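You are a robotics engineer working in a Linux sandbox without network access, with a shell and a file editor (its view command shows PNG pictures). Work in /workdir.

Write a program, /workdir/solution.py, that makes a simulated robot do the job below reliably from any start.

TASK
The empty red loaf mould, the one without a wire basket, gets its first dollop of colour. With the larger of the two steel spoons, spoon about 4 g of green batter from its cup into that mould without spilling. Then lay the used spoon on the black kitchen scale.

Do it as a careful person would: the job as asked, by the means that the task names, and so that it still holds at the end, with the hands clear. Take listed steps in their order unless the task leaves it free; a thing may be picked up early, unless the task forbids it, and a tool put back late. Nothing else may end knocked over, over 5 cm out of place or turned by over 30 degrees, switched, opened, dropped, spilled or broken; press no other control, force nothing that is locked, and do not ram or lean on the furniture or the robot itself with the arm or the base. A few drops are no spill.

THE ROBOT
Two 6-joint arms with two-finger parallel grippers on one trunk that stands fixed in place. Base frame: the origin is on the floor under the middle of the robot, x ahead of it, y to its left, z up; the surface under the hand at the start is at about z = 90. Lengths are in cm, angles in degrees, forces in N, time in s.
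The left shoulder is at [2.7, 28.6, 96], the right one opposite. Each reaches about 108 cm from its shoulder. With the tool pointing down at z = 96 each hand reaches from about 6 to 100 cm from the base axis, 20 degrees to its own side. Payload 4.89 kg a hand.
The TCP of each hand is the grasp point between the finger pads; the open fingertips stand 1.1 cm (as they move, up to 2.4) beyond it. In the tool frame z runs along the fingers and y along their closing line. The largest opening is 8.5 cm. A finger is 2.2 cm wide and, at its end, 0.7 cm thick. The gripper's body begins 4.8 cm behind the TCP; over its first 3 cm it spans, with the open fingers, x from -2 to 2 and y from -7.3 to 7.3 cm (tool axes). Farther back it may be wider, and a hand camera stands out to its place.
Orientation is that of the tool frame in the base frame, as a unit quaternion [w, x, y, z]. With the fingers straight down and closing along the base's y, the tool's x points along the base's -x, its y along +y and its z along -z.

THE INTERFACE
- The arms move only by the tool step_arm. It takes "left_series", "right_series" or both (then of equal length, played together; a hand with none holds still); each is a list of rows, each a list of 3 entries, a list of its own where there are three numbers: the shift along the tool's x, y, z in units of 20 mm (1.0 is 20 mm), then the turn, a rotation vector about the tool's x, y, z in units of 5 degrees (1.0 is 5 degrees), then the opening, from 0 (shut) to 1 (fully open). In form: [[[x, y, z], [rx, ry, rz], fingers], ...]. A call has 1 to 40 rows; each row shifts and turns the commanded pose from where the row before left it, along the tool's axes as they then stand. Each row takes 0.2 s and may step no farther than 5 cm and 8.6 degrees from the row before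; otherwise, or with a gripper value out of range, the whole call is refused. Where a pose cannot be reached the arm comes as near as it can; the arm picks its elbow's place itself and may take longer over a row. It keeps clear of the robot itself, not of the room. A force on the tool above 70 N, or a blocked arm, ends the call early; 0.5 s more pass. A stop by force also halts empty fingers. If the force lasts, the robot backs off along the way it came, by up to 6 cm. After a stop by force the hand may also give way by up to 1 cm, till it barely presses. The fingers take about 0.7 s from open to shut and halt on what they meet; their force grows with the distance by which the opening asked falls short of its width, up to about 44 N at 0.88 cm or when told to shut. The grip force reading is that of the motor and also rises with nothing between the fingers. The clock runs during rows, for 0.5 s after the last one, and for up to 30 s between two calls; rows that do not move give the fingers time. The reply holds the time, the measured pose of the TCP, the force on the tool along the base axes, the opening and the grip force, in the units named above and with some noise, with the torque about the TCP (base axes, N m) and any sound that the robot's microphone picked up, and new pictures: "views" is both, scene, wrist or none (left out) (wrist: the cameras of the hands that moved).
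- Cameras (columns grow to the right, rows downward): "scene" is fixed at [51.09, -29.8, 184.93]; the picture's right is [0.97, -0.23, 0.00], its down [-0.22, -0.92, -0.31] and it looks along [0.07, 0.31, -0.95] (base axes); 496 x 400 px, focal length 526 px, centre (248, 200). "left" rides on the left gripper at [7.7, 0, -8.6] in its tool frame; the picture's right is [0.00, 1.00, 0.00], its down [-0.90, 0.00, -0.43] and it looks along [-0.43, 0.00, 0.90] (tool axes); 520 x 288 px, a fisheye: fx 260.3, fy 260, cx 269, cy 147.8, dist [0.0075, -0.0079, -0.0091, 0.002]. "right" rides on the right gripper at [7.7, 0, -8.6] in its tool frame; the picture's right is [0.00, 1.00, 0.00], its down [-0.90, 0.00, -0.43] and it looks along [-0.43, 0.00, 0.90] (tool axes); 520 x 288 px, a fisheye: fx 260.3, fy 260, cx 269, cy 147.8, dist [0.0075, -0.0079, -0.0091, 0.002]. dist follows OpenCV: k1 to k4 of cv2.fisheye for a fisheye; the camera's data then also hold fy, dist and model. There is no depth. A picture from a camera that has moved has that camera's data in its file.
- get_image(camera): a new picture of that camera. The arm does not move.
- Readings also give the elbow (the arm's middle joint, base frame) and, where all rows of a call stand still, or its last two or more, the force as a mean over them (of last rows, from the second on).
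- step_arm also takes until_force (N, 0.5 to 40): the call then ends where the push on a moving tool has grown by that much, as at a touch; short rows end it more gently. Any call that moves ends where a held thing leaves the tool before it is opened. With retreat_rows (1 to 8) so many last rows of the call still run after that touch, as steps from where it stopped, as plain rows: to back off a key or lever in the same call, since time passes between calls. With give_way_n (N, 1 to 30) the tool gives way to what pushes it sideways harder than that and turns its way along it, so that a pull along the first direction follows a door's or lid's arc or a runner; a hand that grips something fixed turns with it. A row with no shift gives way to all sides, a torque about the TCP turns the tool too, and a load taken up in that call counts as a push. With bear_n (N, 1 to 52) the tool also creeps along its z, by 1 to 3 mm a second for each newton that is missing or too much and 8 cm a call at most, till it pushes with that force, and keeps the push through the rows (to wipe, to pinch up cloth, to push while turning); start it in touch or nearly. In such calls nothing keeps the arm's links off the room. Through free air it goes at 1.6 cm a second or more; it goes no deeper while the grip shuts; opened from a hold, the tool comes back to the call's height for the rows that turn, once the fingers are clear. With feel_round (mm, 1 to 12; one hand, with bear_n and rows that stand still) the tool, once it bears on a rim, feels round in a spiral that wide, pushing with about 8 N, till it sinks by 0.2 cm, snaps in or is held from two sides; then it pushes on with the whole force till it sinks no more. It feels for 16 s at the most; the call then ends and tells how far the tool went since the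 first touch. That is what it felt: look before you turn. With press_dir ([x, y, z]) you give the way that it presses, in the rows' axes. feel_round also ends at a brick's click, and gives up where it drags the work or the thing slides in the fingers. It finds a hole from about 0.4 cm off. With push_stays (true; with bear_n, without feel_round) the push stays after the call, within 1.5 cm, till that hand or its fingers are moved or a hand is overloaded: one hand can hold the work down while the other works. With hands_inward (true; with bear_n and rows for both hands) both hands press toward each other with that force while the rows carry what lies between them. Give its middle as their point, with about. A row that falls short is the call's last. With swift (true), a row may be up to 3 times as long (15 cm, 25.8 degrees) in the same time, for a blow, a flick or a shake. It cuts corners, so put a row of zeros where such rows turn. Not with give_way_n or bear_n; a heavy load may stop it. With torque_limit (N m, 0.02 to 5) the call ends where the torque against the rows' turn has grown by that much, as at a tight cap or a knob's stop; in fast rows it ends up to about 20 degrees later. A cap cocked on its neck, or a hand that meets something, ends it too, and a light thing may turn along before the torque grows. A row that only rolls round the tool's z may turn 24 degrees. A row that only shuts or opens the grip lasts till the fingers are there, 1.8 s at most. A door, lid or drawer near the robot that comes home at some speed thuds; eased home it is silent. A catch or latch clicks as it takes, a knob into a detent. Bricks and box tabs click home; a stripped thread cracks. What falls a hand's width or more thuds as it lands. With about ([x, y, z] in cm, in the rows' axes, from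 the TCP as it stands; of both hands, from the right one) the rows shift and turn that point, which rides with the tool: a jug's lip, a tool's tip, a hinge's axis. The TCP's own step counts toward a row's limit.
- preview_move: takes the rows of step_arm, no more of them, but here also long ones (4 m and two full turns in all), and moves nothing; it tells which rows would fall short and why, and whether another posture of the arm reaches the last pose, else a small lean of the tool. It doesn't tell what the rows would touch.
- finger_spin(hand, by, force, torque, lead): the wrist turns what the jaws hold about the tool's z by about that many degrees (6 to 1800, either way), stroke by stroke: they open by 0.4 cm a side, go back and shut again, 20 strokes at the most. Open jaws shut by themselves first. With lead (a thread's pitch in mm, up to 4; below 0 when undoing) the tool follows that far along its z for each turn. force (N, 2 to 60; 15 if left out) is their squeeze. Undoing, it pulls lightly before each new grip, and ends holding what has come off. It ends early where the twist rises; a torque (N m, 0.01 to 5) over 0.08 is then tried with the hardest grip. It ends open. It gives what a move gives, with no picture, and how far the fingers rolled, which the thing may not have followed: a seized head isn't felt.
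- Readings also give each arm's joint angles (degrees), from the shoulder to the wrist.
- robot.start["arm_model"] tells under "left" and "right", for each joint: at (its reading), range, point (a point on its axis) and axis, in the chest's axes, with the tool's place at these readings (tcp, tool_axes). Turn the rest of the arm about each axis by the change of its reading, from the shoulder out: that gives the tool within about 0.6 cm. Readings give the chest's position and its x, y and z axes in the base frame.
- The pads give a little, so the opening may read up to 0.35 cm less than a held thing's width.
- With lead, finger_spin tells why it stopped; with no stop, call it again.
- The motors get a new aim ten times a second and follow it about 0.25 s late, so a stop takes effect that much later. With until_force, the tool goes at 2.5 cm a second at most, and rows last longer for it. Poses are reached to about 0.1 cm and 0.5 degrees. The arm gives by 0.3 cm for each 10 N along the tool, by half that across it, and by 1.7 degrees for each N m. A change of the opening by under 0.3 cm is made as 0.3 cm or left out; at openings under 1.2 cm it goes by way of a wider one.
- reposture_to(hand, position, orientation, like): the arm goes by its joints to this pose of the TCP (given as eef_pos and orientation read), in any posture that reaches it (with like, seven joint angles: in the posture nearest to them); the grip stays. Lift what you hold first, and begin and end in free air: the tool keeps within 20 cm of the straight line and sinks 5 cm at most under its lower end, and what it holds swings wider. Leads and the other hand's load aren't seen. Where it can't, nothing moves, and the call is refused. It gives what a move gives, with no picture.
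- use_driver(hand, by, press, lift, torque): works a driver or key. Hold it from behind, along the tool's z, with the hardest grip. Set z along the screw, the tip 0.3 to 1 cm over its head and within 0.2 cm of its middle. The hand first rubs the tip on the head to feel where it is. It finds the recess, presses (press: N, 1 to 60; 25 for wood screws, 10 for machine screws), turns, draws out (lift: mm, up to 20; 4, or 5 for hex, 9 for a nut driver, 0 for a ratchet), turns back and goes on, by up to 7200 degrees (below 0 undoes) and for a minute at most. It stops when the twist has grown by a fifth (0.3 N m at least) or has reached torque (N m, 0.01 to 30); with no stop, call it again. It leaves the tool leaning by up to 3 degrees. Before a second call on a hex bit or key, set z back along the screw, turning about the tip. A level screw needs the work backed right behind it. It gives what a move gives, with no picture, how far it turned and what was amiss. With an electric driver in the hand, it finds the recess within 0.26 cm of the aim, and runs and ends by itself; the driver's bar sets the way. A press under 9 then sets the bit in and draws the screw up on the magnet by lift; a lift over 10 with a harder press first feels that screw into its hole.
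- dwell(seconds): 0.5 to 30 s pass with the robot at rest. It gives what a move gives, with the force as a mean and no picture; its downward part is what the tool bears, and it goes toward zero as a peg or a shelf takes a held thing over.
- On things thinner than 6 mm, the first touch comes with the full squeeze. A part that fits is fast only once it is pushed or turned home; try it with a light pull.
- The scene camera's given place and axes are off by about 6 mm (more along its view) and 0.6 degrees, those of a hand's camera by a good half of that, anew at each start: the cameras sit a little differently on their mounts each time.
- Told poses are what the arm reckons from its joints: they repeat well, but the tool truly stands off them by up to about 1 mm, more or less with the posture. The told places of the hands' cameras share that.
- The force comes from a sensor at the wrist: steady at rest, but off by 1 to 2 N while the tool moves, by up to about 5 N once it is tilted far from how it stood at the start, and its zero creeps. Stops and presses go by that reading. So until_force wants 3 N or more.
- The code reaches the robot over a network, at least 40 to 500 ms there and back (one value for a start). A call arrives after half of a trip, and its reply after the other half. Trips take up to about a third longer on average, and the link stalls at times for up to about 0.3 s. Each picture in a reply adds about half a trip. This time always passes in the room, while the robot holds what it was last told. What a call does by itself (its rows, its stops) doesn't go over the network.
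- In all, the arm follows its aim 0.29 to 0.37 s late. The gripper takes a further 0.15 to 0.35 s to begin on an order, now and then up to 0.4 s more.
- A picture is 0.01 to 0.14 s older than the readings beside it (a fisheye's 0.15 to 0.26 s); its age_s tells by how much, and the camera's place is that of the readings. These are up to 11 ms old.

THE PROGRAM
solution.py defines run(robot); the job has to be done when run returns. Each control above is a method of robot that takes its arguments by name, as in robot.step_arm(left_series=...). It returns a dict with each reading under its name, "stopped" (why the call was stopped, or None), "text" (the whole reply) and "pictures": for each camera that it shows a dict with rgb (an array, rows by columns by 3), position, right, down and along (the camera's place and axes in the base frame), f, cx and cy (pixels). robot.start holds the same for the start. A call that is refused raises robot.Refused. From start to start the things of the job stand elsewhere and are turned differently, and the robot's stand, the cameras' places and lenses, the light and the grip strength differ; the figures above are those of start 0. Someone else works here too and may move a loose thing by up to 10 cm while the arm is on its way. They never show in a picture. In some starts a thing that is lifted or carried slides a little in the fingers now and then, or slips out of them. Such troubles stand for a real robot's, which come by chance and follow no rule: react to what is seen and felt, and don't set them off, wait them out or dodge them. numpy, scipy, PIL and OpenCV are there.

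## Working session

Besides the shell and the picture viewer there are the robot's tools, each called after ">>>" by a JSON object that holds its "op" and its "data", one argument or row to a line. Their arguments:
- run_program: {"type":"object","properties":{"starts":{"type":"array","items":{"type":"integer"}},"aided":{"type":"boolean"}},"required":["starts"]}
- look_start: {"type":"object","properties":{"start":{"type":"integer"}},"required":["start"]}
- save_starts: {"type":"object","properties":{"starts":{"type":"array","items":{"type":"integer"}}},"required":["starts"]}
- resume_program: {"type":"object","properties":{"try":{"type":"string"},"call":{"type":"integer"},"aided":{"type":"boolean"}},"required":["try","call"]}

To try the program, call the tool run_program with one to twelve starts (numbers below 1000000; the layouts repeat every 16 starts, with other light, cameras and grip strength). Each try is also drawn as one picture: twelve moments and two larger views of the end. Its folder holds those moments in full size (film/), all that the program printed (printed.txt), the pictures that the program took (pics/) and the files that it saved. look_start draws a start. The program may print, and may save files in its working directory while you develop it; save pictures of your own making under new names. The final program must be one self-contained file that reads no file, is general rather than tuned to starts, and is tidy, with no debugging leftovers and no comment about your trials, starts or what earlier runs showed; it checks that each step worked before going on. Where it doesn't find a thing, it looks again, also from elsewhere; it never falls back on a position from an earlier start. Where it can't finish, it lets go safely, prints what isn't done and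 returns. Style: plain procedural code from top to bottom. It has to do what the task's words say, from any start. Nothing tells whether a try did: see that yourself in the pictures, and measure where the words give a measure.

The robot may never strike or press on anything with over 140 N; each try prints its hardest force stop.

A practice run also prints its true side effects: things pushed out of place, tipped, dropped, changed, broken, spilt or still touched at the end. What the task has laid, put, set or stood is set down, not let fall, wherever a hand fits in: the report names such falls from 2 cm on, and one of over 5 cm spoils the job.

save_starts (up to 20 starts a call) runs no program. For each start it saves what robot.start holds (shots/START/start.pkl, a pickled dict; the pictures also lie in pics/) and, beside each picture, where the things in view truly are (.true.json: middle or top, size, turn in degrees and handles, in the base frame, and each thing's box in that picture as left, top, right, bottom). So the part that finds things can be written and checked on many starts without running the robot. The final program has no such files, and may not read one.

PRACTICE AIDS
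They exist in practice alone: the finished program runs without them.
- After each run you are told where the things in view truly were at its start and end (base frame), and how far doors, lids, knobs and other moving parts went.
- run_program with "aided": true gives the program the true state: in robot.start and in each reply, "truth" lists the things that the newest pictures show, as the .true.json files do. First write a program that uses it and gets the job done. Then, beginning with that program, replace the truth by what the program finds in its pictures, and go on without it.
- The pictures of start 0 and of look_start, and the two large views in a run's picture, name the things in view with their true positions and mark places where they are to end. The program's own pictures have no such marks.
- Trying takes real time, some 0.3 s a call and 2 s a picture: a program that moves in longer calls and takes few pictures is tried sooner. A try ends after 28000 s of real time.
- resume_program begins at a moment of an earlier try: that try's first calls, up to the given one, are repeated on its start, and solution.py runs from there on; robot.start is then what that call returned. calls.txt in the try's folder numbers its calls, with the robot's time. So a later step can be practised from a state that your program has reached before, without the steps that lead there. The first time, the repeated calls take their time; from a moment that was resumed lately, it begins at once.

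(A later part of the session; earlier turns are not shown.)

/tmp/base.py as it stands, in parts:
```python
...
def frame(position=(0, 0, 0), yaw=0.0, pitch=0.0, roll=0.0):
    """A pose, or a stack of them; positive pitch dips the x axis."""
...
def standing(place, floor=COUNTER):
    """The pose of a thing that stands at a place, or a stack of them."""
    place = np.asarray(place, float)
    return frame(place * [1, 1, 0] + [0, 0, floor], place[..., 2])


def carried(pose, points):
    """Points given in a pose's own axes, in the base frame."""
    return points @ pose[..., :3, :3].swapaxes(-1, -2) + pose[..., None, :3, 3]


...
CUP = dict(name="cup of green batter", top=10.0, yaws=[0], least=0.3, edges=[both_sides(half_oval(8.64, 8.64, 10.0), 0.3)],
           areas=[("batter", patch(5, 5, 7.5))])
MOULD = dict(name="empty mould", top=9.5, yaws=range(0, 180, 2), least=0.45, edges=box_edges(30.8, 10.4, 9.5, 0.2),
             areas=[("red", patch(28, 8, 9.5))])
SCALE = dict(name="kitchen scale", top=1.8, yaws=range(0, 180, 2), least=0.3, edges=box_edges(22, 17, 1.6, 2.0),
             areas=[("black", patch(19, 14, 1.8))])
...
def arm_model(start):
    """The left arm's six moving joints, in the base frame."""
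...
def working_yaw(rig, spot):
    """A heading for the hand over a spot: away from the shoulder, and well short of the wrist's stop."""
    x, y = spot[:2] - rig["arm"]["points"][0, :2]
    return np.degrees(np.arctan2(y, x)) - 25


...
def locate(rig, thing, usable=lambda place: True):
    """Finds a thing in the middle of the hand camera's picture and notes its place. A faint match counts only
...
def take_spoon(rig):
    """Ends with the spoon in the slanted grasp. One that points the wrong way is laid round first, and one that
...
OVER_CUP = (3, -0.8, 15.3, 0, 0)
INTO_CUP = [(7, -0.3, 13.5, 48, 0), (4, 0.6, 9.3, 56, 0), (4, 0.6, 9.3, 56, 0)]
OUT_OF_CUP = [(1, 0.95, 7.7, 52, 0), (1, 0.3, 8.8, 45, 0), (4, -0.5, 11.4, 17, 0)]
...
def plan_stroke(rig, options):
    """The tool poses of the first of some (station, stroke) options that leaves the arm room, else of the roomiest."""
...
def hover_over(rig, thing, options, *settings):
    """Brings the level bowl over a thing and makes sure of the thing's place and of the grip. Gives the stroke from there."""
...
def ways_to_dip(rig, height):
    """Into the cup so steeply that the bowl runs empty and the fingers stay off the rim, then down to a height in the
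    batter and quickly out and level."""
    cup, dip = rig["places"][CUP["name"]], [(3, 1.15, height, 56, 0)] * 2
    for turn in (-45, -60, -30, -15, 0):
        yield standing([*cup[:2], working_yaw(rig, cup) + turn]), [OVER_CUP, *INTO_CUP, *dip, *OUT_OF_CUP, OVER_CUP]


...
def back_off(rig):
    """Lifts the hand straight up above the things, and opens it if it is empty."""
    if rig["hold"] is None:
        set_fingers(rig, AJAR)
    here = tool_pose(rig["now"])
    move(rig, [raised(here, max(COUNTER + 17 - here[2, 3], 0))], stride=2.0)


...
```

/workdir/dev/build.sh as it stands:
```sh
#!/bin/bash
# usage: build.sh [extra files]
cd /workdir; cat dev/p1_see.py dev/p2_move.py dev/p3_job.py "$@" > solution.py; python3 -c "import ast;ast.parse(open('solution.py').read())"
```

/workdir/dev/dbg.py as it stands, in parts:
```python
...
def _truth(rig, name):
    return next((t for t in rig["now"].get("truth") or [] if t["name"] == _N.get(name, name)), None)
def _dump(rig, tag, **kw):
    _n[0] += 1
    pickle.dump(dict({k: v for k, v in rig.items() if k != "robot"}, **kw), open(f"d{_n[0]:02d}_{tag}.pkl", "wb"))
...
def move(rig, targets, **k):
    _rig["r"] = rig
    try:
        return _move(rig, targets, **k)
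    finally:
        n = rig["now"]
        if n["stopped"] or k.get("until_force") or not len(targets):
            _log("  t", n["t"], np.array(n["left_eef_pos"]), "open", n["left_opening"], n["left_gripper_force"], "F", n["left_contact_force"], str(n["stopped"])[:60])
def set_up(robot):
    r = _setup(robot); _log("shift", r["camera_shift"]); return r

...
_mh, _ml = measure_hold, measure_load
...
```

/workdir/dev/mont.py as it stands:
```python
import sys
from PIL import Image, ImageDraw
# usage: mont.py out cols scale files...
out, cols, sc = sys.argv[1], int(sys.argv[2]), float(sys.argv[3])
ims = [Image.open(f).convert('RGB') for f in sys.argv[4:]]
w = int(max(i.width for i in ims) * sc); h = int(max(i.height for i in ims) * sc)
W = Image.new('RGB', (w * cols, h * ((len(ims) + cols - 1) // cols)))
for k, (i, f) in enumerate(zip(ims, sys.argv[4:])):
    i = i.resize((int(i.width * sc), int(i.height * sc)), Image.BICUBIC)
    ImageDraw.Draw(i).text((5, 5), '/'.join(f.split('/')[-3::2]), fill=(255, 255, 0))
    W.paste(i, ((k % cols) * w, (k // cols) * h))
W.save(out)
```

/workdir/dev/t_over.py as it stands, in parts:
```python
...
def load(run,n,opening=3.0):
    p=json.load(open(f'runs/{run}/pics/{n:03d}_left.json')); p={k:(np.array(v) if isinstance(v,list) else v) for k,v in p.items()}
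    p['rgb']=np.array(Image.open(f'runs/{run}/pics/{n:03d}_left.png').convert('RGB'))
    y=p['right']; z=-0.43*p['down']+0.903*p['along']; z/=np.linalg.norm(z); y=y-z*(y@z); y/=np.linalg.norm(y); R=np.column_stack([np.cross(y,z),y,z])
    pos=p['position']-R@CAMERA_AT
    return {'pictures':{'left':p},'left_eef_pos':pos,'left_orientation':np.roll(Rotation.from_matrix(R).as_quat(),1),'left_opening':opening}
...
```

```bash
cd /workdir; grep -n -E " (70[0-9]|71[0-9]|73[0-9]|74[0-9])\.[0-9] s" runs/036_start110/calls.txt; python3 - <<'E'
import pickle,numpy as np
np.set_printoptions(precision=4,suppress=True)
for f in ('d48_near_batter','d59_near_batter'):
    r=pickle.load(open(f'/workdir/runs/036_start110/{f}.pkl','rb')); print(r['hold'].round(4).tolist(), r['places'], r['now']['t'])
E
grep "near cup" runs/036_start110/log.txt; grep "^load" runs/036_start110/log.txt
```

```text
295:295 705.4 s step_arm
296:296 707.3 s step_arm
297:297 715.0 s step_arm
298:298 717.8 s step_arm
301:301 732.2 s step_arm
302:302 734.2 s step_arm
303:303 742.3 s step_arm
304:304 744.2 s step_arm
305:305 747.4 s step_arm
[[0.766, 0.0, 0.6428, -2.1917], [-0.0, -1.0, 0.0, 0.0], [0.6428, -0.0, -0.766, 1.745], [0.0, 0.0, 0.0, 1.0]] {'cup of green batter': array([61.5975, -6.8078,  0.    ]), 'empty mould': array([88.5,  1.7, 88. ]), 'kitchen scale': array([ 75, -27,   0]), 'large spoon': array([ 68.2809,  21.9204, 337.6247])} 707.3
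[[0.7509, -0.0149, 0.6603, -2.2231], [0.006, -0.9995, -0.0294, 0.0593], [0.6604, 0.0261, -0.7505, 1.8117], [0.0, 0.0, 0.0, 1.0]] {'cup of green batter': array([60.6622, -7.8129,  0.    ]), 'empty mould': array([88.5,  1.7, 88. ]), 'kitchen scale': array([ 75, -27,   0]), 'large spoon': array([ 68.2809,  21.9204, 337.6247])} 734.2
near cup of green batter [61.6  -6.81  0.  ] 0.89 err [-0.1   0.19] 0.0 tilt 0
near cup of green batter [61.57 -6.81  0.  ] 0.91 err [-0.13  0.19] 0.0 tilt 0
near cup of green batter [61.69 -6.39  0.  ] 0.42 err [0.99 1.71] 0.0 tilt 0
near cup of green batter [60.66 -7.81  0.  ] 0.89 err [-0.04  0.29] 0.0 tilt 0
near cup of green batter [60.75 -8.07  0.  ] 0.90 err [0.05 0.03] 0.0 tilt 0
near cup of green batter [61.1  -9.11  0.  ] 0.31 err [1.5  1.79] 0.0 tilt 0
near cup of green batter [ 59.78 -10.71   0.  ] 0.89 err [0.18 0.19] 0.0 tilt 0
load 4.50 0.32
load 7.60 0.76
load 1.10 0.21
load 1.61 0.35
load 4.20 0.48
load 0.00 0.19
```

```bash
cd /workdir; cat > dev/y5.py <<'E'


def run(robot):
    rig = dict(robot=robot, arm=arm_model(robot.start), camera_shift=np.array([0.61, 0.18, -0.59]), now=robot.start,
               places={CUP["name"]: np.array([60.75, -8.07, 0]), MOULD["name"]: np.array([88.5, 1.7, 88]), SCALE["name"]: np.array([75, -27, 0])},
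               fingers=0.0, hold=np.array([[0.7509, -0.0149, 0.6603, -2.2231], [0.006, -0.9995, -0.0294, 0.0593], [0.6604, 0.0261, -0.7505, 1.8117], [0.0, 0.0, 0.0, 1.0]]), slip=np.zeros(6))
    for i, cuts in enumerate([(31,), (16, 22, 31), (31,), (16, 22, 31), (22, 24, 31), (31,), (16, 22, 31)]):
        if i:
            rig["places"][CUP["name"]] = np.array([*c["centre"][:2], 0]) + [0.05, 0.03, 0]
        path = plan_stroke(rig, ways_to_dip(rig, 6.605))
        if i: move(rig, path[:1])
        for a, b in zip((0, *cuts), cuts):
            move(rig, path[a:b], look=True)
            c, s = _truth(rig, "cup of green batter"), _truth(rig, "spoon")
            print(i, b, rig["now"]["t"], np.array(c["centre"][:2]) - rig["places"][CUP["name"]][:2], c["tilt"], "F", rig["now"]["left_contact_force"], s and (np.array(s["centre"]) - carried(path[b - 1] @ rig["hold"], np.array([[0, 0, .9]]))[0], s["tilt"]))
        print("   load %.1f" % _ml(rig))
E
dev/build.sh dev/dbg.py dev/y5.py
```

```text
(no output)
```

>>> {"op": "resume_program", "data": {
  "try": "036_start110",
  "call": 302,
  "aided": true
}}

```text
start 110: the program crashed; ended at 745 s after 1 calls; force stops 0; side effects: cup green tipped; spilled 155 ml or g; cup green was pushed out of place; something was spilt; picture: runs/037_start110/film.png
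truly, at the start (base frame, cm): spoon middle [62.6, 52.8, 90.9], turned 127.0 degrees; cup of green batter middle [61.7, -7.0, 95.0], turned -110.0 degrees; empty loaf mould middle [88.5, 1.7, 94.7], turned -92.0 degrees; kitchen scale pan top [76.8, -27.0, 91.8], turned -90.0 degrees; kitchen scale tare button middle [66.4, -32.5, 91.9], slid to -0.0 (shut 0.0, open 0.2); kitchen scale middle [75.0, -27.0, 90.9], turned -90.0 degrees
truly, at the end (base frame, cm): spoon middle [62.4, -2.0, 91.1], turned -68.0 degrees; cup of green batter middle [64.4, -6.6, 93.7], turned -143.0 degrees; empty loaf mould middle [88.8, 1.6, 94.7], turned -93.0 degrees; kitchen scale pan top [76.8, -27.0, 91.8], turned -90.0 degrees; kitchen scale middle [75.0, -27.0, 90.9], turned -90.0 degrees
truly, parts that move: kitchen scale tare button slides from 0 (shut) to 2 (open) mm: -0 at the start, -0 to -0 on the way, -0 at the end; top left drawer unit drawer slides from 0 (shut) to 475 (open) mm: 0 at the start, 0 to 0 on the way, 0 at the end
Traceback (most recent call last):
  File "solution.py", line 987, in run
    move(rig, path[a:b], look=True)
    ~~~~^^^^^^^^^^^^^^^^^^^^^^^^^^^
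  File "solution.py", line 946, in move
    return _move(rig, targets, **k)
  File "solution.py", line 383, in move
    raise Setback("the spoon has slipped out of the fingers")
<run_path>.Setback: the spoon has slipped out of the fingers
```

View /workdir/runs/037_start110/film.png

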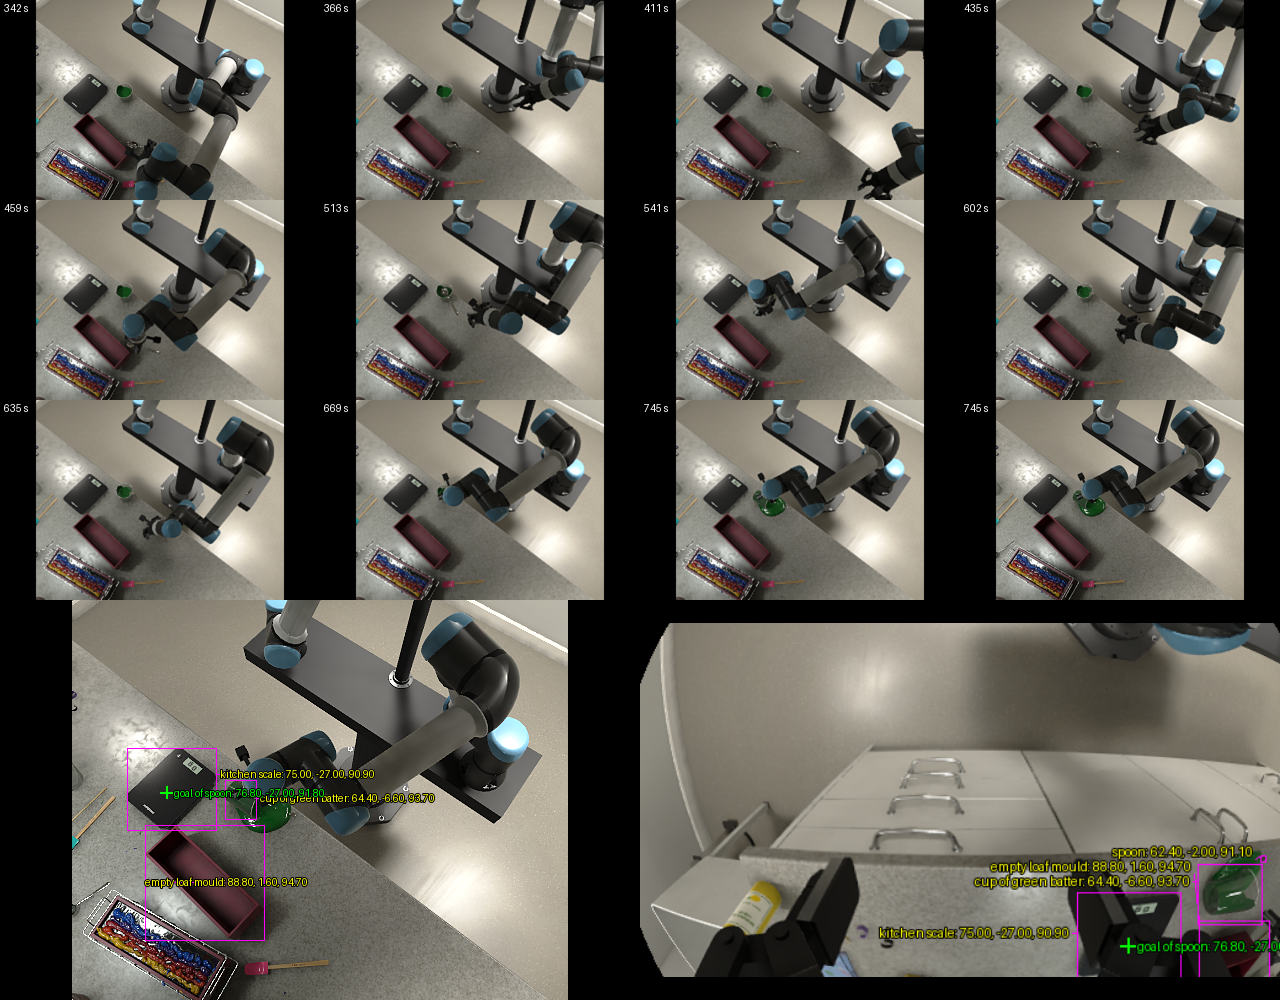

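```bash
cd /workdir; cat runs/037_start110/log.txt; tail -8 runs/037_start110/calls.txt; ls runs/037_start110/pics runs/037_start110/film
```

```text
296 709.1 s step_arm
297 716.8 s step_arm
298 719.6 s step_arm
299 723.1 s step_arm
300 726.2 s step_arm
301 734.1 s step_arm
302 736.1 s step_arm
303 745.0 s step_arm
runs/037_start110/film:
00_342s.png
01_366s.png
02_411s.png
03_435s.png
04_459s.png
05_513s.png
06_541s.png
07_602s.png
08_635s.png
09_669s.png
10_745s.png
11_745s.png

runs/037_start110/pics:
351_left.json
351_left.pngcat: runs/037_start110/log.txt: No such file or directory
```

```bash
cd /workdir; cat > dev/y5.py <<'E'


def scoop(rig):
    hover_over(rig, CUP, ways_to_dip, 6.6)
    c = _truth(rig, "cup of green batter"); first = np.array(c["centre"][:2])
    for i, off in enumerate([0, 0.3, -0.3, 0.6, -0.6, 0, 0.9, -0.9, 0, 1.2, -1.2, 0, 0.6, -0.6, 0.3, -0.3]):
        true = np.array([*c["centre"][:2], 0])
        if np.linalg.norm(true[:2] - first) > 6: break
        rig["places"][CUP["name"]] = true
        S = plan_stroke(rig, ways_to_dip(rig, 6.6))[0] @ rig["hold"]; h = S[:2, 0]
        rig["places"][CUP["name"]] = true + [*(off * h), 0]
        path = plan_stroke(rig, ways_to_dip(rig, 6.6))
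        move(rig, path[:1])
        out = []
        for a, b in ((0, 14), (14, 20), (22, 31)):
            move(rig, path[a:b], look=True)
            c, s = _truth(rig, "cup of green batter"), _truth(rig, "spoon")
            d = np.array(c["centre"][:2]) - true[:2]
            e = np.array(s["centre"]) - carried(path[b - 1] @ rig["hold"], np.array([[0, 0, .9]]))[0]
            out.append("%.1f/%.1f t%d s%.1f" % (d @ h, d @ [-h[1], h[0]], c["tilt"], e[:2] @ h))
        print("%+.1f" % off, " | ".join(out), "g%.1f" % _ml(rig))
def run(robot):
    rig = set_up(robot)
    for attempt in range(8):
        try:
            if attempt: back_off(rig)
            for thing in (SCALE, MOULD, CUP):
                if thing["name"] not in rig["places"]: locate(rig, thing)
            if rig["hold"] is None: take_spoon(rig)
            scoop(rig); return
        except Setback as s: print(s)
E
dev/build.sh dev/dbg.py dev/y5.py
```

```text
(no output)
```

>>> {"op": "run_program", "data": {
  "starts": [3,25],
  "aided": true
}}

```text
start 3: the program ran to its end; ended at 265 s after 100 calls; force stops 0; side effects: dessert spoon is still touched; something was spilt; picture: runs/038_start3/film.png
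truly, at the start (base frame, cm): spoon middle [79.5, 56.4, 90.9], turned -36.0 degrees; cup of green batter middle [72.0, 10.0, 95.0], turned 122.0 degrees; empty loaf mould middle [86.5, 8.5, 94.7], turned -83.0 degrees; kitchen scale pan top [76.8, -22.0, 91.8], turned -90.0 degrees; kitchen scale tare button middle [66.4, -27.5, 91.9], slid to -0.0 (shut 0.0, open 0.2); kitchen scale middle [75.0, -22.0, 90.9], turned -90.0 degrees; pink spatula spoon middle [91.2, 35.8, 90.4], turned -47.0 degrees
truly, at the end (base frame, cm): spoon middle [73.0, 17.2, 104.7], turned -96.0 degrees; cup of green batter middle [72.0, 9.3, 95.0], turned 124.0 degrees; empty loaf mould middle [86.5, 8.5, 94.7], turned -83.0 degrees; kitchen scale pan top [76.8, -22.0, 91.8], turned -90.0 degrees; pink spatula spoon middle [91.2, 35.8, 90.4], turned -47.0 degrees; wire basket middle [106.4, 10.2, 95.7], turned -79.0 degrees; rainbow soap loaf middle [106.5, 10.0, 95.2]; loaf mould middle [106.5, 10.0, 95.3], turned -79.0 degrees; kitchen scale middle [75.0, -22.0, 90.9], turned -90.0 degrees
truly, parts that move: kitchen scale tare button slides from 0 (shut) to 2 (open) mm: -0 at the start, -0 to -0 on the way, -0 at the end; top left drawer unit drawer slides from 0 (shut) to 475 (open) mm: 0 at the start, 0 to 0 on the way, 0 at the end; dial turns from 0 (shut) to 355 (open) degrees: 0 at the start, 0 to 0 on the way, 0 at the end; second left drawer unit drawer slides from 0 (shut) to 475 (open) mm: 0 at the start, 0 to 0 on the way, 0 at the end; hot plate stir dial turns from 0 (shut) to 180 (open) degrees: 0 at the start, 0 to 0 on the way, 0 at the end
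the spoon is no longer where it was seen
+0.0 0.0/0.0 t0 s-0.1 | 0.0/0.0 t0 s-0.2 | 0.0/0.0 t0 s-0.4 g2.6
+0.3 0.0/0.0 t0 s-0.2 | 0.0/0.0 t0 s-0.2 | 0.0/0.0 t0 s-0.3 g3.1
-0.3 0.0/0.0 t0 s-0.2 | 0.0/0.0 t0 s-0.2 | 0.0/0.0 t0 s-0.4 g2.6
+0.6 0.0/0.0 t0 s-0.2 | 0.0/0.0 t0 s-0.2 | 0.0/0.0 t0 s-0.3 g3.2
-0.6 0.0/0.0 t0 s-0.1 | 0.0/0.0 t0 s-0.2 | 0.0/0.0 t0 s-0.4 g2.3
+0.0 0.0/0.0 t0 s-0.1 | 0.0/0.0 t0 s-0.3 | 0.0/0.0 t0 s-0.3 g2.7
+0.9 0.0/0.0 t0 s-0.2 | 0.1/0.0 t0 s-0.1 | 0.1/0.0 t0 s-0.4 g2.4
-0.9 0.0/0.0 t0 s-0.1 | 0.0/0.0 t0 s-0.2 | 0.0/0.0 t0 s-0.3 g2.3
+0.0 0.0/0.0 t0 s-0.1 | 0.0/0.0 t0 s-0.3 | 0.1/0.0 t0 s-0.3 g2.7
+1.2 0.0/0.0 t0 s-0.2 | 0.4/0.0 t0 s-0.2 | 0.4/0.0 t0 s-0.4 g3.5
-1.2 0.0/0.0 t0 s-0.1 | 0.0/0.0 t0 s-0.2 | 0.0/0.0 t0 s-0.4 g2.4
+0.0 0.0/0.0 t0 s-0.2 | 0.0/0.0 t0 s-0.2 | 0.0/0.0 t0 s-0.3 g2.8
+0.6 0.0/0.0 t0 s-0.2 | 0.0/0.0 t0 s-0.2 | 0.0/0.0 t0 s-0.3 g3.0
-0.6 0.0/0.0 t0 s-0.2 | 0.0/0.0 t0 s-0.2 | 0.0/0.0 t0 s-0.3 g2.6
+0.3 0.0/0.0 t0 s-0.2 | 0.0/0.0 t0 s-0.2 | 0.1/0.0 t0 s-0.3 g2.5
-0.3 0.0/0.0 t0 s-0.2 | 0.0/0.0 t0 s-0.2 | 0.0/0.0 t0 s-0.4 g2.3

start 25: the program ran to its end; ended at 243 s after 81 calls; force stops 0; side effects: dessert spoon is still touched; something was spilt; picture: runs/038_start25/film.png
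truly, at the start (base frame, cm): spoon middle [69.1, 53.1, 90.9], turned -42.0 degrees; cup of green batter middle [60.9, -0.4, 95.0], turned 20.0 degrees; empty loaf mould middle [80.0, 5.0, 94.7], turned -90.0 degrees; kitchen scale pan top [71.8, -27.0, 91.8], turned -90.0 degrees; kitchen scale tare button middle [61.4, -32.5, 91.9], slid to -0.0 (shut 0.0, open 0.2); kitchen scale middle [70.0, -27.0, 90.9], turned -90.0 degrees; pink spatula spoon middle [86.2, 30.8, 90.4], turned -47.0 degrees
truly, at the end (base frame, cm): spoon middle [63.1, 6.4, 104.6], turned -108.0 degrees; cup of green batter middle [60.6, -1.0, 95.0], turned 18.0 degrees; empty loaf mould middle [80.0, 5.0, 94.7], turned -90.0 degrees; kitchen scale pan top [71.8, -27.0, 91.8], turned -90.0 degrees; kitchen scale middle [70.0, -27.0, 90.9], turned -90.0 degrees; pink spatula spoon middle [86.2, 30.8, 90.4], turned -47.0 degrees; wire basket middle [101.4, 5.2, 95.7], turned -79.0 degrees; rainbow soap loaf middle [101.5, 5.0, 95.2]; loaf mould middle [101.5, 5.0, 95.3], turned -79.0 degrees; kitchen scale tare button middle [61.4, -32.5, 91.9], slid to -0.0 (shut 0.0, open 0.2)
truly, parts that move: kitchen scale tare button slides from 0 (shut) to 2 (open) mm: -0 at the start, -0 to -0 on the way, -0 at the end; top left drawer unit drawer slides from 0 (shut) to 475 (open) mm: 0 at the start, 0 to 0 on the way, 0 at the end; dial turns from 0 (shut) to 355 (open) degrees: 0 at the start, 0 to 0 on the way, 0 at the end; second left drawer unit drawer slides from 0 (shut) to 475 (open) mm: 0 at the start, 0 to 0 on the way, 0 at the end
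+0.0 0.0/0.0 t0 s-0.2 | 0.0/0.0 t0 s-0.1 | 0.0/0.0 t0 s-0.3 g2.6
+0.3 0.0/0.0 t0 s-0.1 | 0.0/0.0 t0 s-0.2 | 0.0/0.0 t0 s-0.2 g3.0
-0.3 0.0/0.0 t0 s-0.2 | 0.0/0.0 t0 s-0.1 | 0.0/0.0 t0 s-0.2 g2.8
+0.6 0.0/0.0 t0 s-0.2 | 0.0/0.0 t0 s-0.2 | 0.0/0.0 t0 s-0.3 g2.7
-0.6 0.0/0.0 t0 s-0.2 | 0.0/0.0 t0 s-0.1 | 0.0/0.0 t0 s-0.2 g2.6
+0.0 0.0/0.0 t0 s-0.2 | 0.0/0.0 t0 s-0.1 | 0.0/0.0 t0 s-0.3 g2.7
+0.9 0.0/0.0 t0 s-0.2 | 0.1/0.0 t0 s-0.3 | 0.1/-0.1 t0 s-0.3 g2.8
-0.9 0.0/0.0 t0 s-0.1 | 0.0/0.0 t0 s-0.1 | 0.0/0.0 t0 s-0.2 g2.2
+0.0 0.0/0.0 t0 s-0.2 | 0.0/0.0 t0 s-0.2 | 0.0/0.0 t0 s-0.2 g2.9
+1.2 0.0/0.0 t0 s-0.1 | 0.5/-0.0 t0 s-0.1 | 0.5/-0.0 t0 s-0.2 g3.3
-1.2 0.0/0.0 t0 s-0.1 | 0.0/0.0 t0 s-0.2 | 0.0/0.0 t0 s-0.2 g2.6
+0.0 0.0/0.0 t0 s-0.2 | 0.0/0.0 t0 s-0.2 | 0.0/0.0 t0 s-0.2 g2.8
+0.6 0.0/0.0 t0 s-0.2 | 0.0/0.0 t0 s-0.2 | 0.0/0.0 t0 s-0.1 g3.2
-0.6 0.0/0.0 t0 s-0.2 | 0.0/0.0 t0 s-0.1 | 0.0/0.0 t0 s-0.1 g2.6
+0.3 0.0/0.0 t0 s-0.2 | 0.0/0.0 t0 s-0.1 | 0.0/0.0 t0 s-0.2 g2.7
-0.3 0.0/0.0 t0 s-0.1 | 0.0/0.0 t0 s-0.2 | 0.0/0.0 t0 s-0.3 g2.9
```

```bash
cd /workdir; ls runs | tail -4; ls runs/038_start3/pics | tail -6; python3 dev/mont.py v/a.png 2 1.5 $(ls runs/038_start3/pics/*left.png | tail -1) $(ls runs/038_start25/pics/*left.png | tail -1) $(ls runs/038_start3/film/*.png | tail -1) $(ls runs/038_start25/film/*.png | tail -1)
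```

```text
036_start110
037_start110
038_start25
038_start3
126_left.json
126_left.png
128_left.json
128_left.png
129_left.json
129_left.png
```

View /workdir/v/a.png

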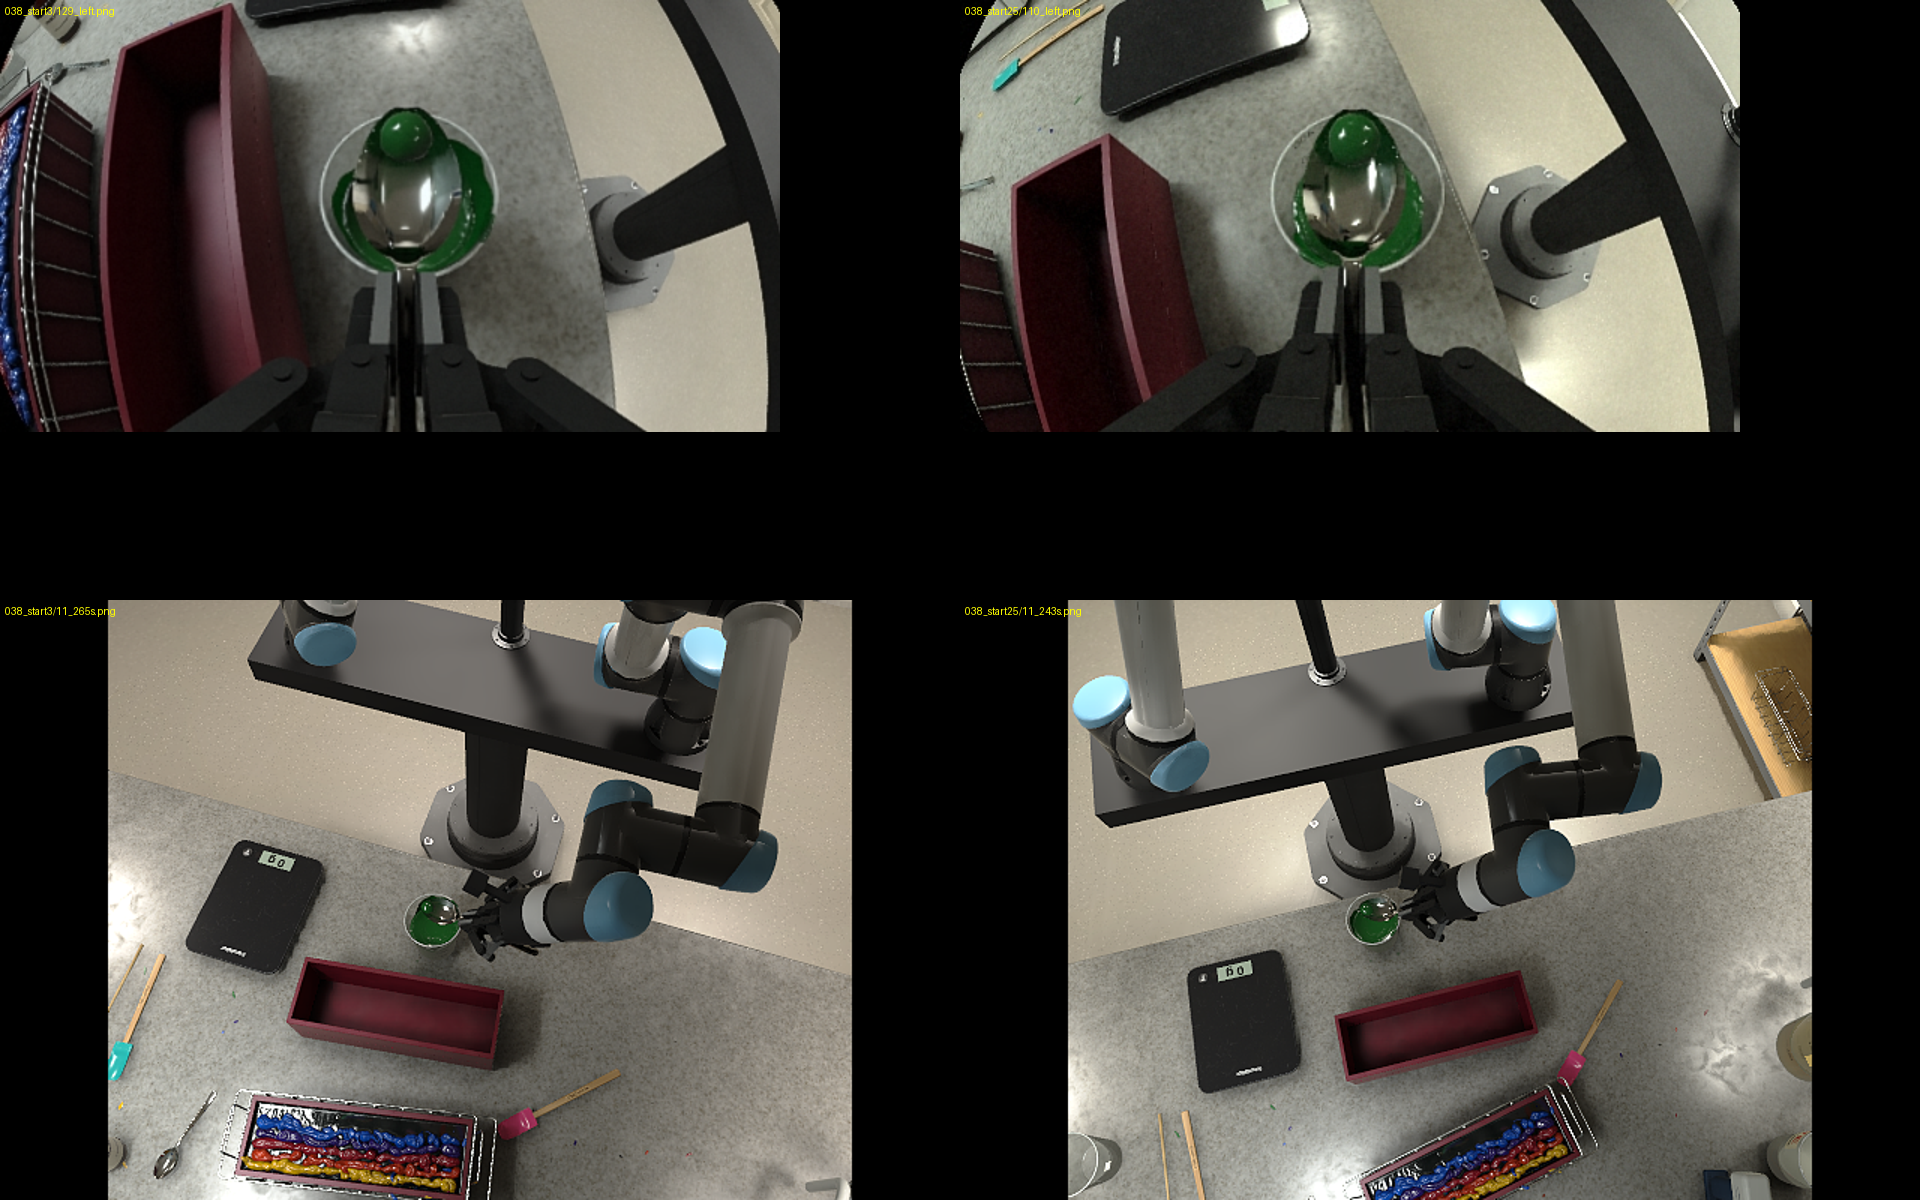

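```bash
cd /workdir; for r in 021_start3 022_start3 023_start3 024_start23; do echo "== $r"; grep -E "^(OVER_CUP|INTO_CUP|OUT_OF_CUP|NECK|SLANTED)|dip = |for turn in" runs/$r/solution.py | cut -c1-170; cat runs/$r/printed.txt | cut -c1-200 | head -14; done; sed -n '/^EXP/,$p' runs/022_start3/solution.py | head -30;  sed -n '/^EXP/,$p' runs/023_start3/solution.py | head -30
```

```text
== 021_start3
NECK = 2.1  # where the spoon is gripped, from its middle: near its centre of weight, and too narrow to creep
SLANTED = grasp(NECK, 40)
    targets = [standing(place + [0, 0, turn]) @ way for turn in (-3, 3)]
                    can_grip_slanted(rig, goal + [0, 0, turn]) for turn in (-5, 5)):
OVER_CUP = (3, -0.8, 13.0, 0, 0)
INTO_CUP = [(7, -0.2, 11.5, 45, 0), (3, 0.3, 8.4, 53, 0), (5, 0.3, 8.4, 53, 0), (2, 0.9, 7.5, 52, 0)]
OUT_OF_CUP = [(1, 0.8, 7.8, 48, 0), (1, 0.1, 8.8, 42, 0), (3, -0.5, 11.2, 21, 0)]
    cup, dip = rig["places"][CUP["name"]], [(3, 1.0, height, 50, 0)] * 2
    for turn in (0, -15, 12, -30, -45, -60):
            for turn in (0, 10, -10, 18):
        for turn in (0, 10, -10, 18, 28, -20):
Setback: the spoon is no longer where it was seen
h 6.7: 2.69>2.72>0.0; 1.26>1.10>0.0; 1.84>1.85>0.0; 2.34>2.40>0.0; 1.96>2.01>0.0; Giving up: x
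Not done: spooning the batter into the mould.
Not done: laying the spoon on the scale.
== 022_start3
NECK = 2.1  # where the spoon is gripped, from its middle: near its centre of weight, and too narrow to creep
SLANTED = grasp(NECK, 40)
    targets = [standing(place + [0, 0, turn]) @ way for turn in (-3, 3)]
                    can_grip_slanted(rig, goal + [0, 0, turn]) for turn in (-5, 5)):
OVER_CUP = (3, -0.8, 13.0, 0, 0)
INTO_CUP = [(7, -0.2, 11.5, 45, 0), (3, 0.3, 8.4, 53, 0), (5, 0.3, 8.4, 53, 0), (2, 0.9, 7.5, 52, 0)]
OUT_OF_CUP = [(1, 0.8, 7.8, 48, 0), (1, 0.1, 8.8, 42, 0), (3, -0.5, 11.2, 21, 0)]
    cup, dip = rig["places"][CUP["name"]], [(3, 1.0, height, 50, 0)] * 2
    for turn in (0, -15, 12, -30, -45, -60):
            for turn in (0, 10, -10, 18):
the spoon is no longer where it was seen
V1 0.7 -0.1 g1.9; V2 0.0 g3.7; V3 0.0 g3.6; V1 0.0 0.0 g3.8; V2 0.1 g4.1; V3 0.0 g3.0; V1 0.0 0.0 g3.4; V2 0.0 g4.2; V3 0.0 g3.9; V1 0.0 0.0 g3.5; V2 0.0 g3.4; V3 0.0 g3.8; 
== 023_start3
NECK = 2.1  # where the spoon is gripped, from its middle: near its centre of weight, and too narrow to creep
SLANTED = grasp(NECK, 40)
    targets = [standing(place + [0, 0, turn]) @ way for turn in (-3, 3)]
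                    can_grip_slanted(rig, goal + [0, 0, turn]) for turn in (-5, 5)):
OVER_CUP = (3, -0.8, 13.0, 0, 0)
INTO_CUP = [(7, -0.2, 11.5, 45, 0), (3, 0.3, 8.4, 53, 0), (5, 0.3, 8.4, 53, 0), (2, 0.9, 7.5, 52, 0)]
OUT_OF_CUP = [(1, 0.8, 7.8, 48, 0), (1, 0.1, 8.8, 42, 0), (3, -0.5, 11.2, 21, 0)]
    cup, dip = rig["places"][CUP["name"]], [(3, 1.0, height, 50, 0)] * 2
    for turn in (0, -15, 12, -30, -45, -60):
            for turn in (0, 10, -10, 18):
the spoon is no longer where it was seen
V1 0.0 0.0 0.0 g0.0; V2 0.0 0.0 0.0 g0.0; V3 0.0 0.0 0.0 g3.4; V1 0.0 0.0 0.0 g0.0; V2 0.0 0.0 0.0 g0.0; V3 0.0 0.0 0.0 g2.6; V1 0.0 0.0 0.0 g0.0; V2 0.0 0.0 0.0 g0.0; V3 0.0 0.0 0.0 g3.3; 
== 024_start23
NECK = 2.1  # where the spoon is gripped, from its middle: near its centre of weight, and too narrow to creep
SLANTED = grasp(NECK, 40)
    targets = [standing(place + [0, 0, turn]) @ way for turn in (-3, 3)]
                    can_grip_slanted(rig, goal + [0, 0, turn]) for turn in (-5, 5)):
OVER_CUP = (3, -0.8, 15.3, 0, 0)
INTO_CUP = [(7, -0.4, 13.5, 45, 0), (4, 0.15, 9.3, 51, 0), (2, 0.9, 7.5, 52, 0)]
OUT_OF_CUP = [(1, 0.8, 7.8, 48, 0), (1, 0.1, 8.8, 42, 0), (3, -0.5, 11.2, 21, 0)]
    cup, dip = rig["places"][CUP["name"]], [(3, 1.0, height, 50, 0)] * 2
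    for turn in (0, -15, 12, -30, -45, -60):
            for turn in (0, 10, -10, 18):
        start, tilt, enter, *dip = hover_over(rig, CUP, ways_to_dip, height)
Setback: the spoon is no longer where it was seen
load 5.00; load 4.08; The spoon holds about 4.1 g of batter.
load 0.00; The batter is in the mould and the spoon lies on the scale.
EXP=[
 [IN+K((2,0.9,7.5,52),(3,1.0,6.6,50)), K((1,0.8,7.8,48),(1,0.1,8.8,42),(3,-0.5,11.2,21))],
 [IN+K((2,0.9,7.5,49),(2,1.05,6.8,44),(2,1.05,6.8,44),(1,1.05,7.6,41),(1,0.9,8.4,38),(1,0.3,9.2,32),(1,-0.3,9.9,25),(1,-0.5,11,18))],
 [IN+K((2,0.2,7.5,58),(2,0.2,6.5,58),(2,0.2,6.5,58),(1,0.1,7.6,53),(1,0.0,8.6,46),(4,-0.5,11.2,18))],
]
def scoop(rig):
    hover_over(rig, CUP, ways_to_dip, 7)
    cup = rig["places"][CUP["name"]]
    st = standing([*cup[:2], working_yaw(rig, cup) - 10])
    c0 = np.array(_truth(rig, "cup of green batter")["centre"][:2]) if rig["now"].get("truth") else cup[:2]
    for i in range(12):
        parts = EXP[i % 3]; last = OVER_CUP; st[:2, 3] = c0
        print("V%d" % (i % 3 + 1), end=" ")
        for j, keys in enumerate(parts):
            ks = np.array([last, *keys] + [OVER_CUP] * (j == len(parts) - 1)); last = ks[-1]
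            steps = [np.linspace(a[1:], key[1:], int(key[0]) + 1)[1:] for a, key in zip(ks, ks[1:])]
            move(rig, [tool_for(rig, st, *v) for v in np.vstack([ks[0, 1:], *steps] if j == 0 else steps)], look=True)
            c = _truth(rig, "cup of green batter")
            if c:
                print("%.1f" % ((np.array(c["centre"][:2]) - c0) @ st[:2, 0]), end=" "); c0 = np.array(c["centre"][:2])
            if j == 0 and len(parts) > 1: _dump(rig, "in")
        _dump(rig, "load"); print("g%.1f" % _ml(rig), end="; ")
        t = _truth(rig, "spoon")
        if t and t["tilt"] > 5: measure_hold(rig); print("tilt", t["tilt"], end=" ")
def pour(rig):
    rig["tipped"] = rig["served"] = True
    raise SystemExit
def run(robot):
    rig = set_up(robot)
    for attempt in range(5):
EXP=[[IN,K((1,0.3,8.4,53),(12,0.3,8.4,53)),OUT],[IN,K((1,0.3,8.4,53),(12,0.3,8.4,53)),OUT],[IN,K((2,0.9,7.5,52),(2,1.0,6.6,50),(10,1.0,6.6,50)),K((1,0.8,7.8,48))+OUT]]
def scoop(rig):
    hover_over(rig, CUP, ways_to_dip, 7)
    cup = rig["places"][CUP["name"]]
    st = standing([*cup[:2], working_yaw(rig, cup) - 10])
    c0 = np.array(_truth(rig, "cup of green batter")["centre"][:2]) if rig["now"].get("truth") else cup[:2]
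    for i in range(9):
        parts = EXP[i % 3]; last = OVER_CUP; st[:2, 3] = c0
        print("V%d" % (i % 3 + 1), end=" ")
        for j, keys in enumerate(parts):
            ks = np.array([last, *keys] + [OVER_CUP] * (j == len(parts) - 1)); last = ks[-1]
            steps = [np.linspace(a[1:], key[1:], int(key[0]) + 1)[1:] for a, key in zip(ks, ks[1:])]
            move(rig, [tool_for(rig, st, *v) for v in np.vstack([ks[0, 1:], *steps] if j == 0 else steps)], look=True)
            c = _truth(rig, "cup of green batter")
            if c:
                print("%.1f" % ((np.array(c["centre"][:2]) - c0) @ st[:2, 0]), end=" "); c0 = np.array(c["centre"][:2])
            if j < 2: _dump(rig, "in"); _log(i, j, rig["now"]["left_contact_force"], c)
        _dump(rig, "load"); print("g%.1f" % _ml(rig), end="; ")
        t = _truth(rig, "spoon")
        if t and t["tilt"] > 5: measure_hold(rig); print("tilt", t["tilt"], end=" ")
def pour(rig):
    rig["tipped"] = rig["served"] = True
    raise SystemExit
def run(robot):
    rig = set_up(robot)
    for attempt in range(5):
        try:
            if attempt: back_off(rig)
            for thing in (SCALE, MOULD, CUP):
                if thing["name"] not in rig["places"]: locate(rig, thing)
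```

```bash
cd /workdir; cat > dev/y5.py <<'E'


def K(*keys): return [(n, a, h, p, 0) for n, a, h, p in keys]
A = K((7, -0.2, 11.5, 45), (3, 0.3, 8.4, 53), (5, 0.3, 8.4, 53), (2, 0.9, 7.5, 52), (3, 1, 6.7, 50), (3, 1, 6.7, 50), (1, 0.8, 7.8, 48), (1, 0.1, 8.8, 42), (3, -0.5, 11.2, 21))
B = [*INTO_CUP, *[(3, 1.15, 6.65, 56, 0)] * 2, *OUT_OF_CUP]
EXP = [("A", A, 0, 0.3, ()), ("As", A, 0, 0.3, (15, 23)), ("Ab", A, 0, -0.3, ()), ("B0", B, 0, 0.3, ()), ("At", A, -45, 0.3, ()), ("B", B, -45, 0.3, ())]
def scoop(rig):
    hover_over(rig, CUP, ways_to_dip, 6.6)
    c = _truth(rig, "cup of green batter"); first = np.array(c["centre"][:2])
    for i in range(30):
        name, keys, turn, off, cuts = EXP[i % 6]
        true = np.array([*c["centre"][:2], 0])
        if np.linalg.norm(true[:2] - first) > 10: break
        rig["places"][CUP["name"]] = true
        station = standing([*true[:2], working_yaw(rig, true) + turn]) @ frame((off, 0, 0)); h = station[:2, 0]
        try: path = plan_stroke(rig, [(station, [OVER_CUP, *keys, OVER_CUP])])
        except Unfinished: print(name, "noroom", end="; "); continue
        move(rig, path[:1])
        out = []
        for a, b in zip((0, *cuts), (*cuts, len(path))):
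            move(rig, path[a:b], look=True)
            c = _truth(rig, "cup of green batter"); d = np.array(c["centre"][:2]) - true[:2]
            out.append("%.1f" % (d @ h) + ("/%.1f" % (d @ [-h[1], h[0]]) if np.abs(d).max() > 0.25 else "") + ("t%d" % c["tilt"] if c["tilt"] else ""))
            if np.abs(d).max() > 0.25: _dump(rig, "push")
        print(name, " ".join(out), "g%.1f" % _ml(rig), end="; " if i % 6 < 5 else "\n")
def run(robot):
    rig = set_up(robot)
    for attempt in range(8):
        try:
            if attempt: back_off(rig)
            for thing in (SCALE, MOULD, CUP):
                if thing["name"] not in rig["places"]: locate(rig, thing)
            if rig["hold"] is None: take_spoon(rig)
            scoop(rig); return
        except Setback as s: print(s)
E
dev/build.sh dev/dbg.py dev/y5.py
```

```text
(no output)
```

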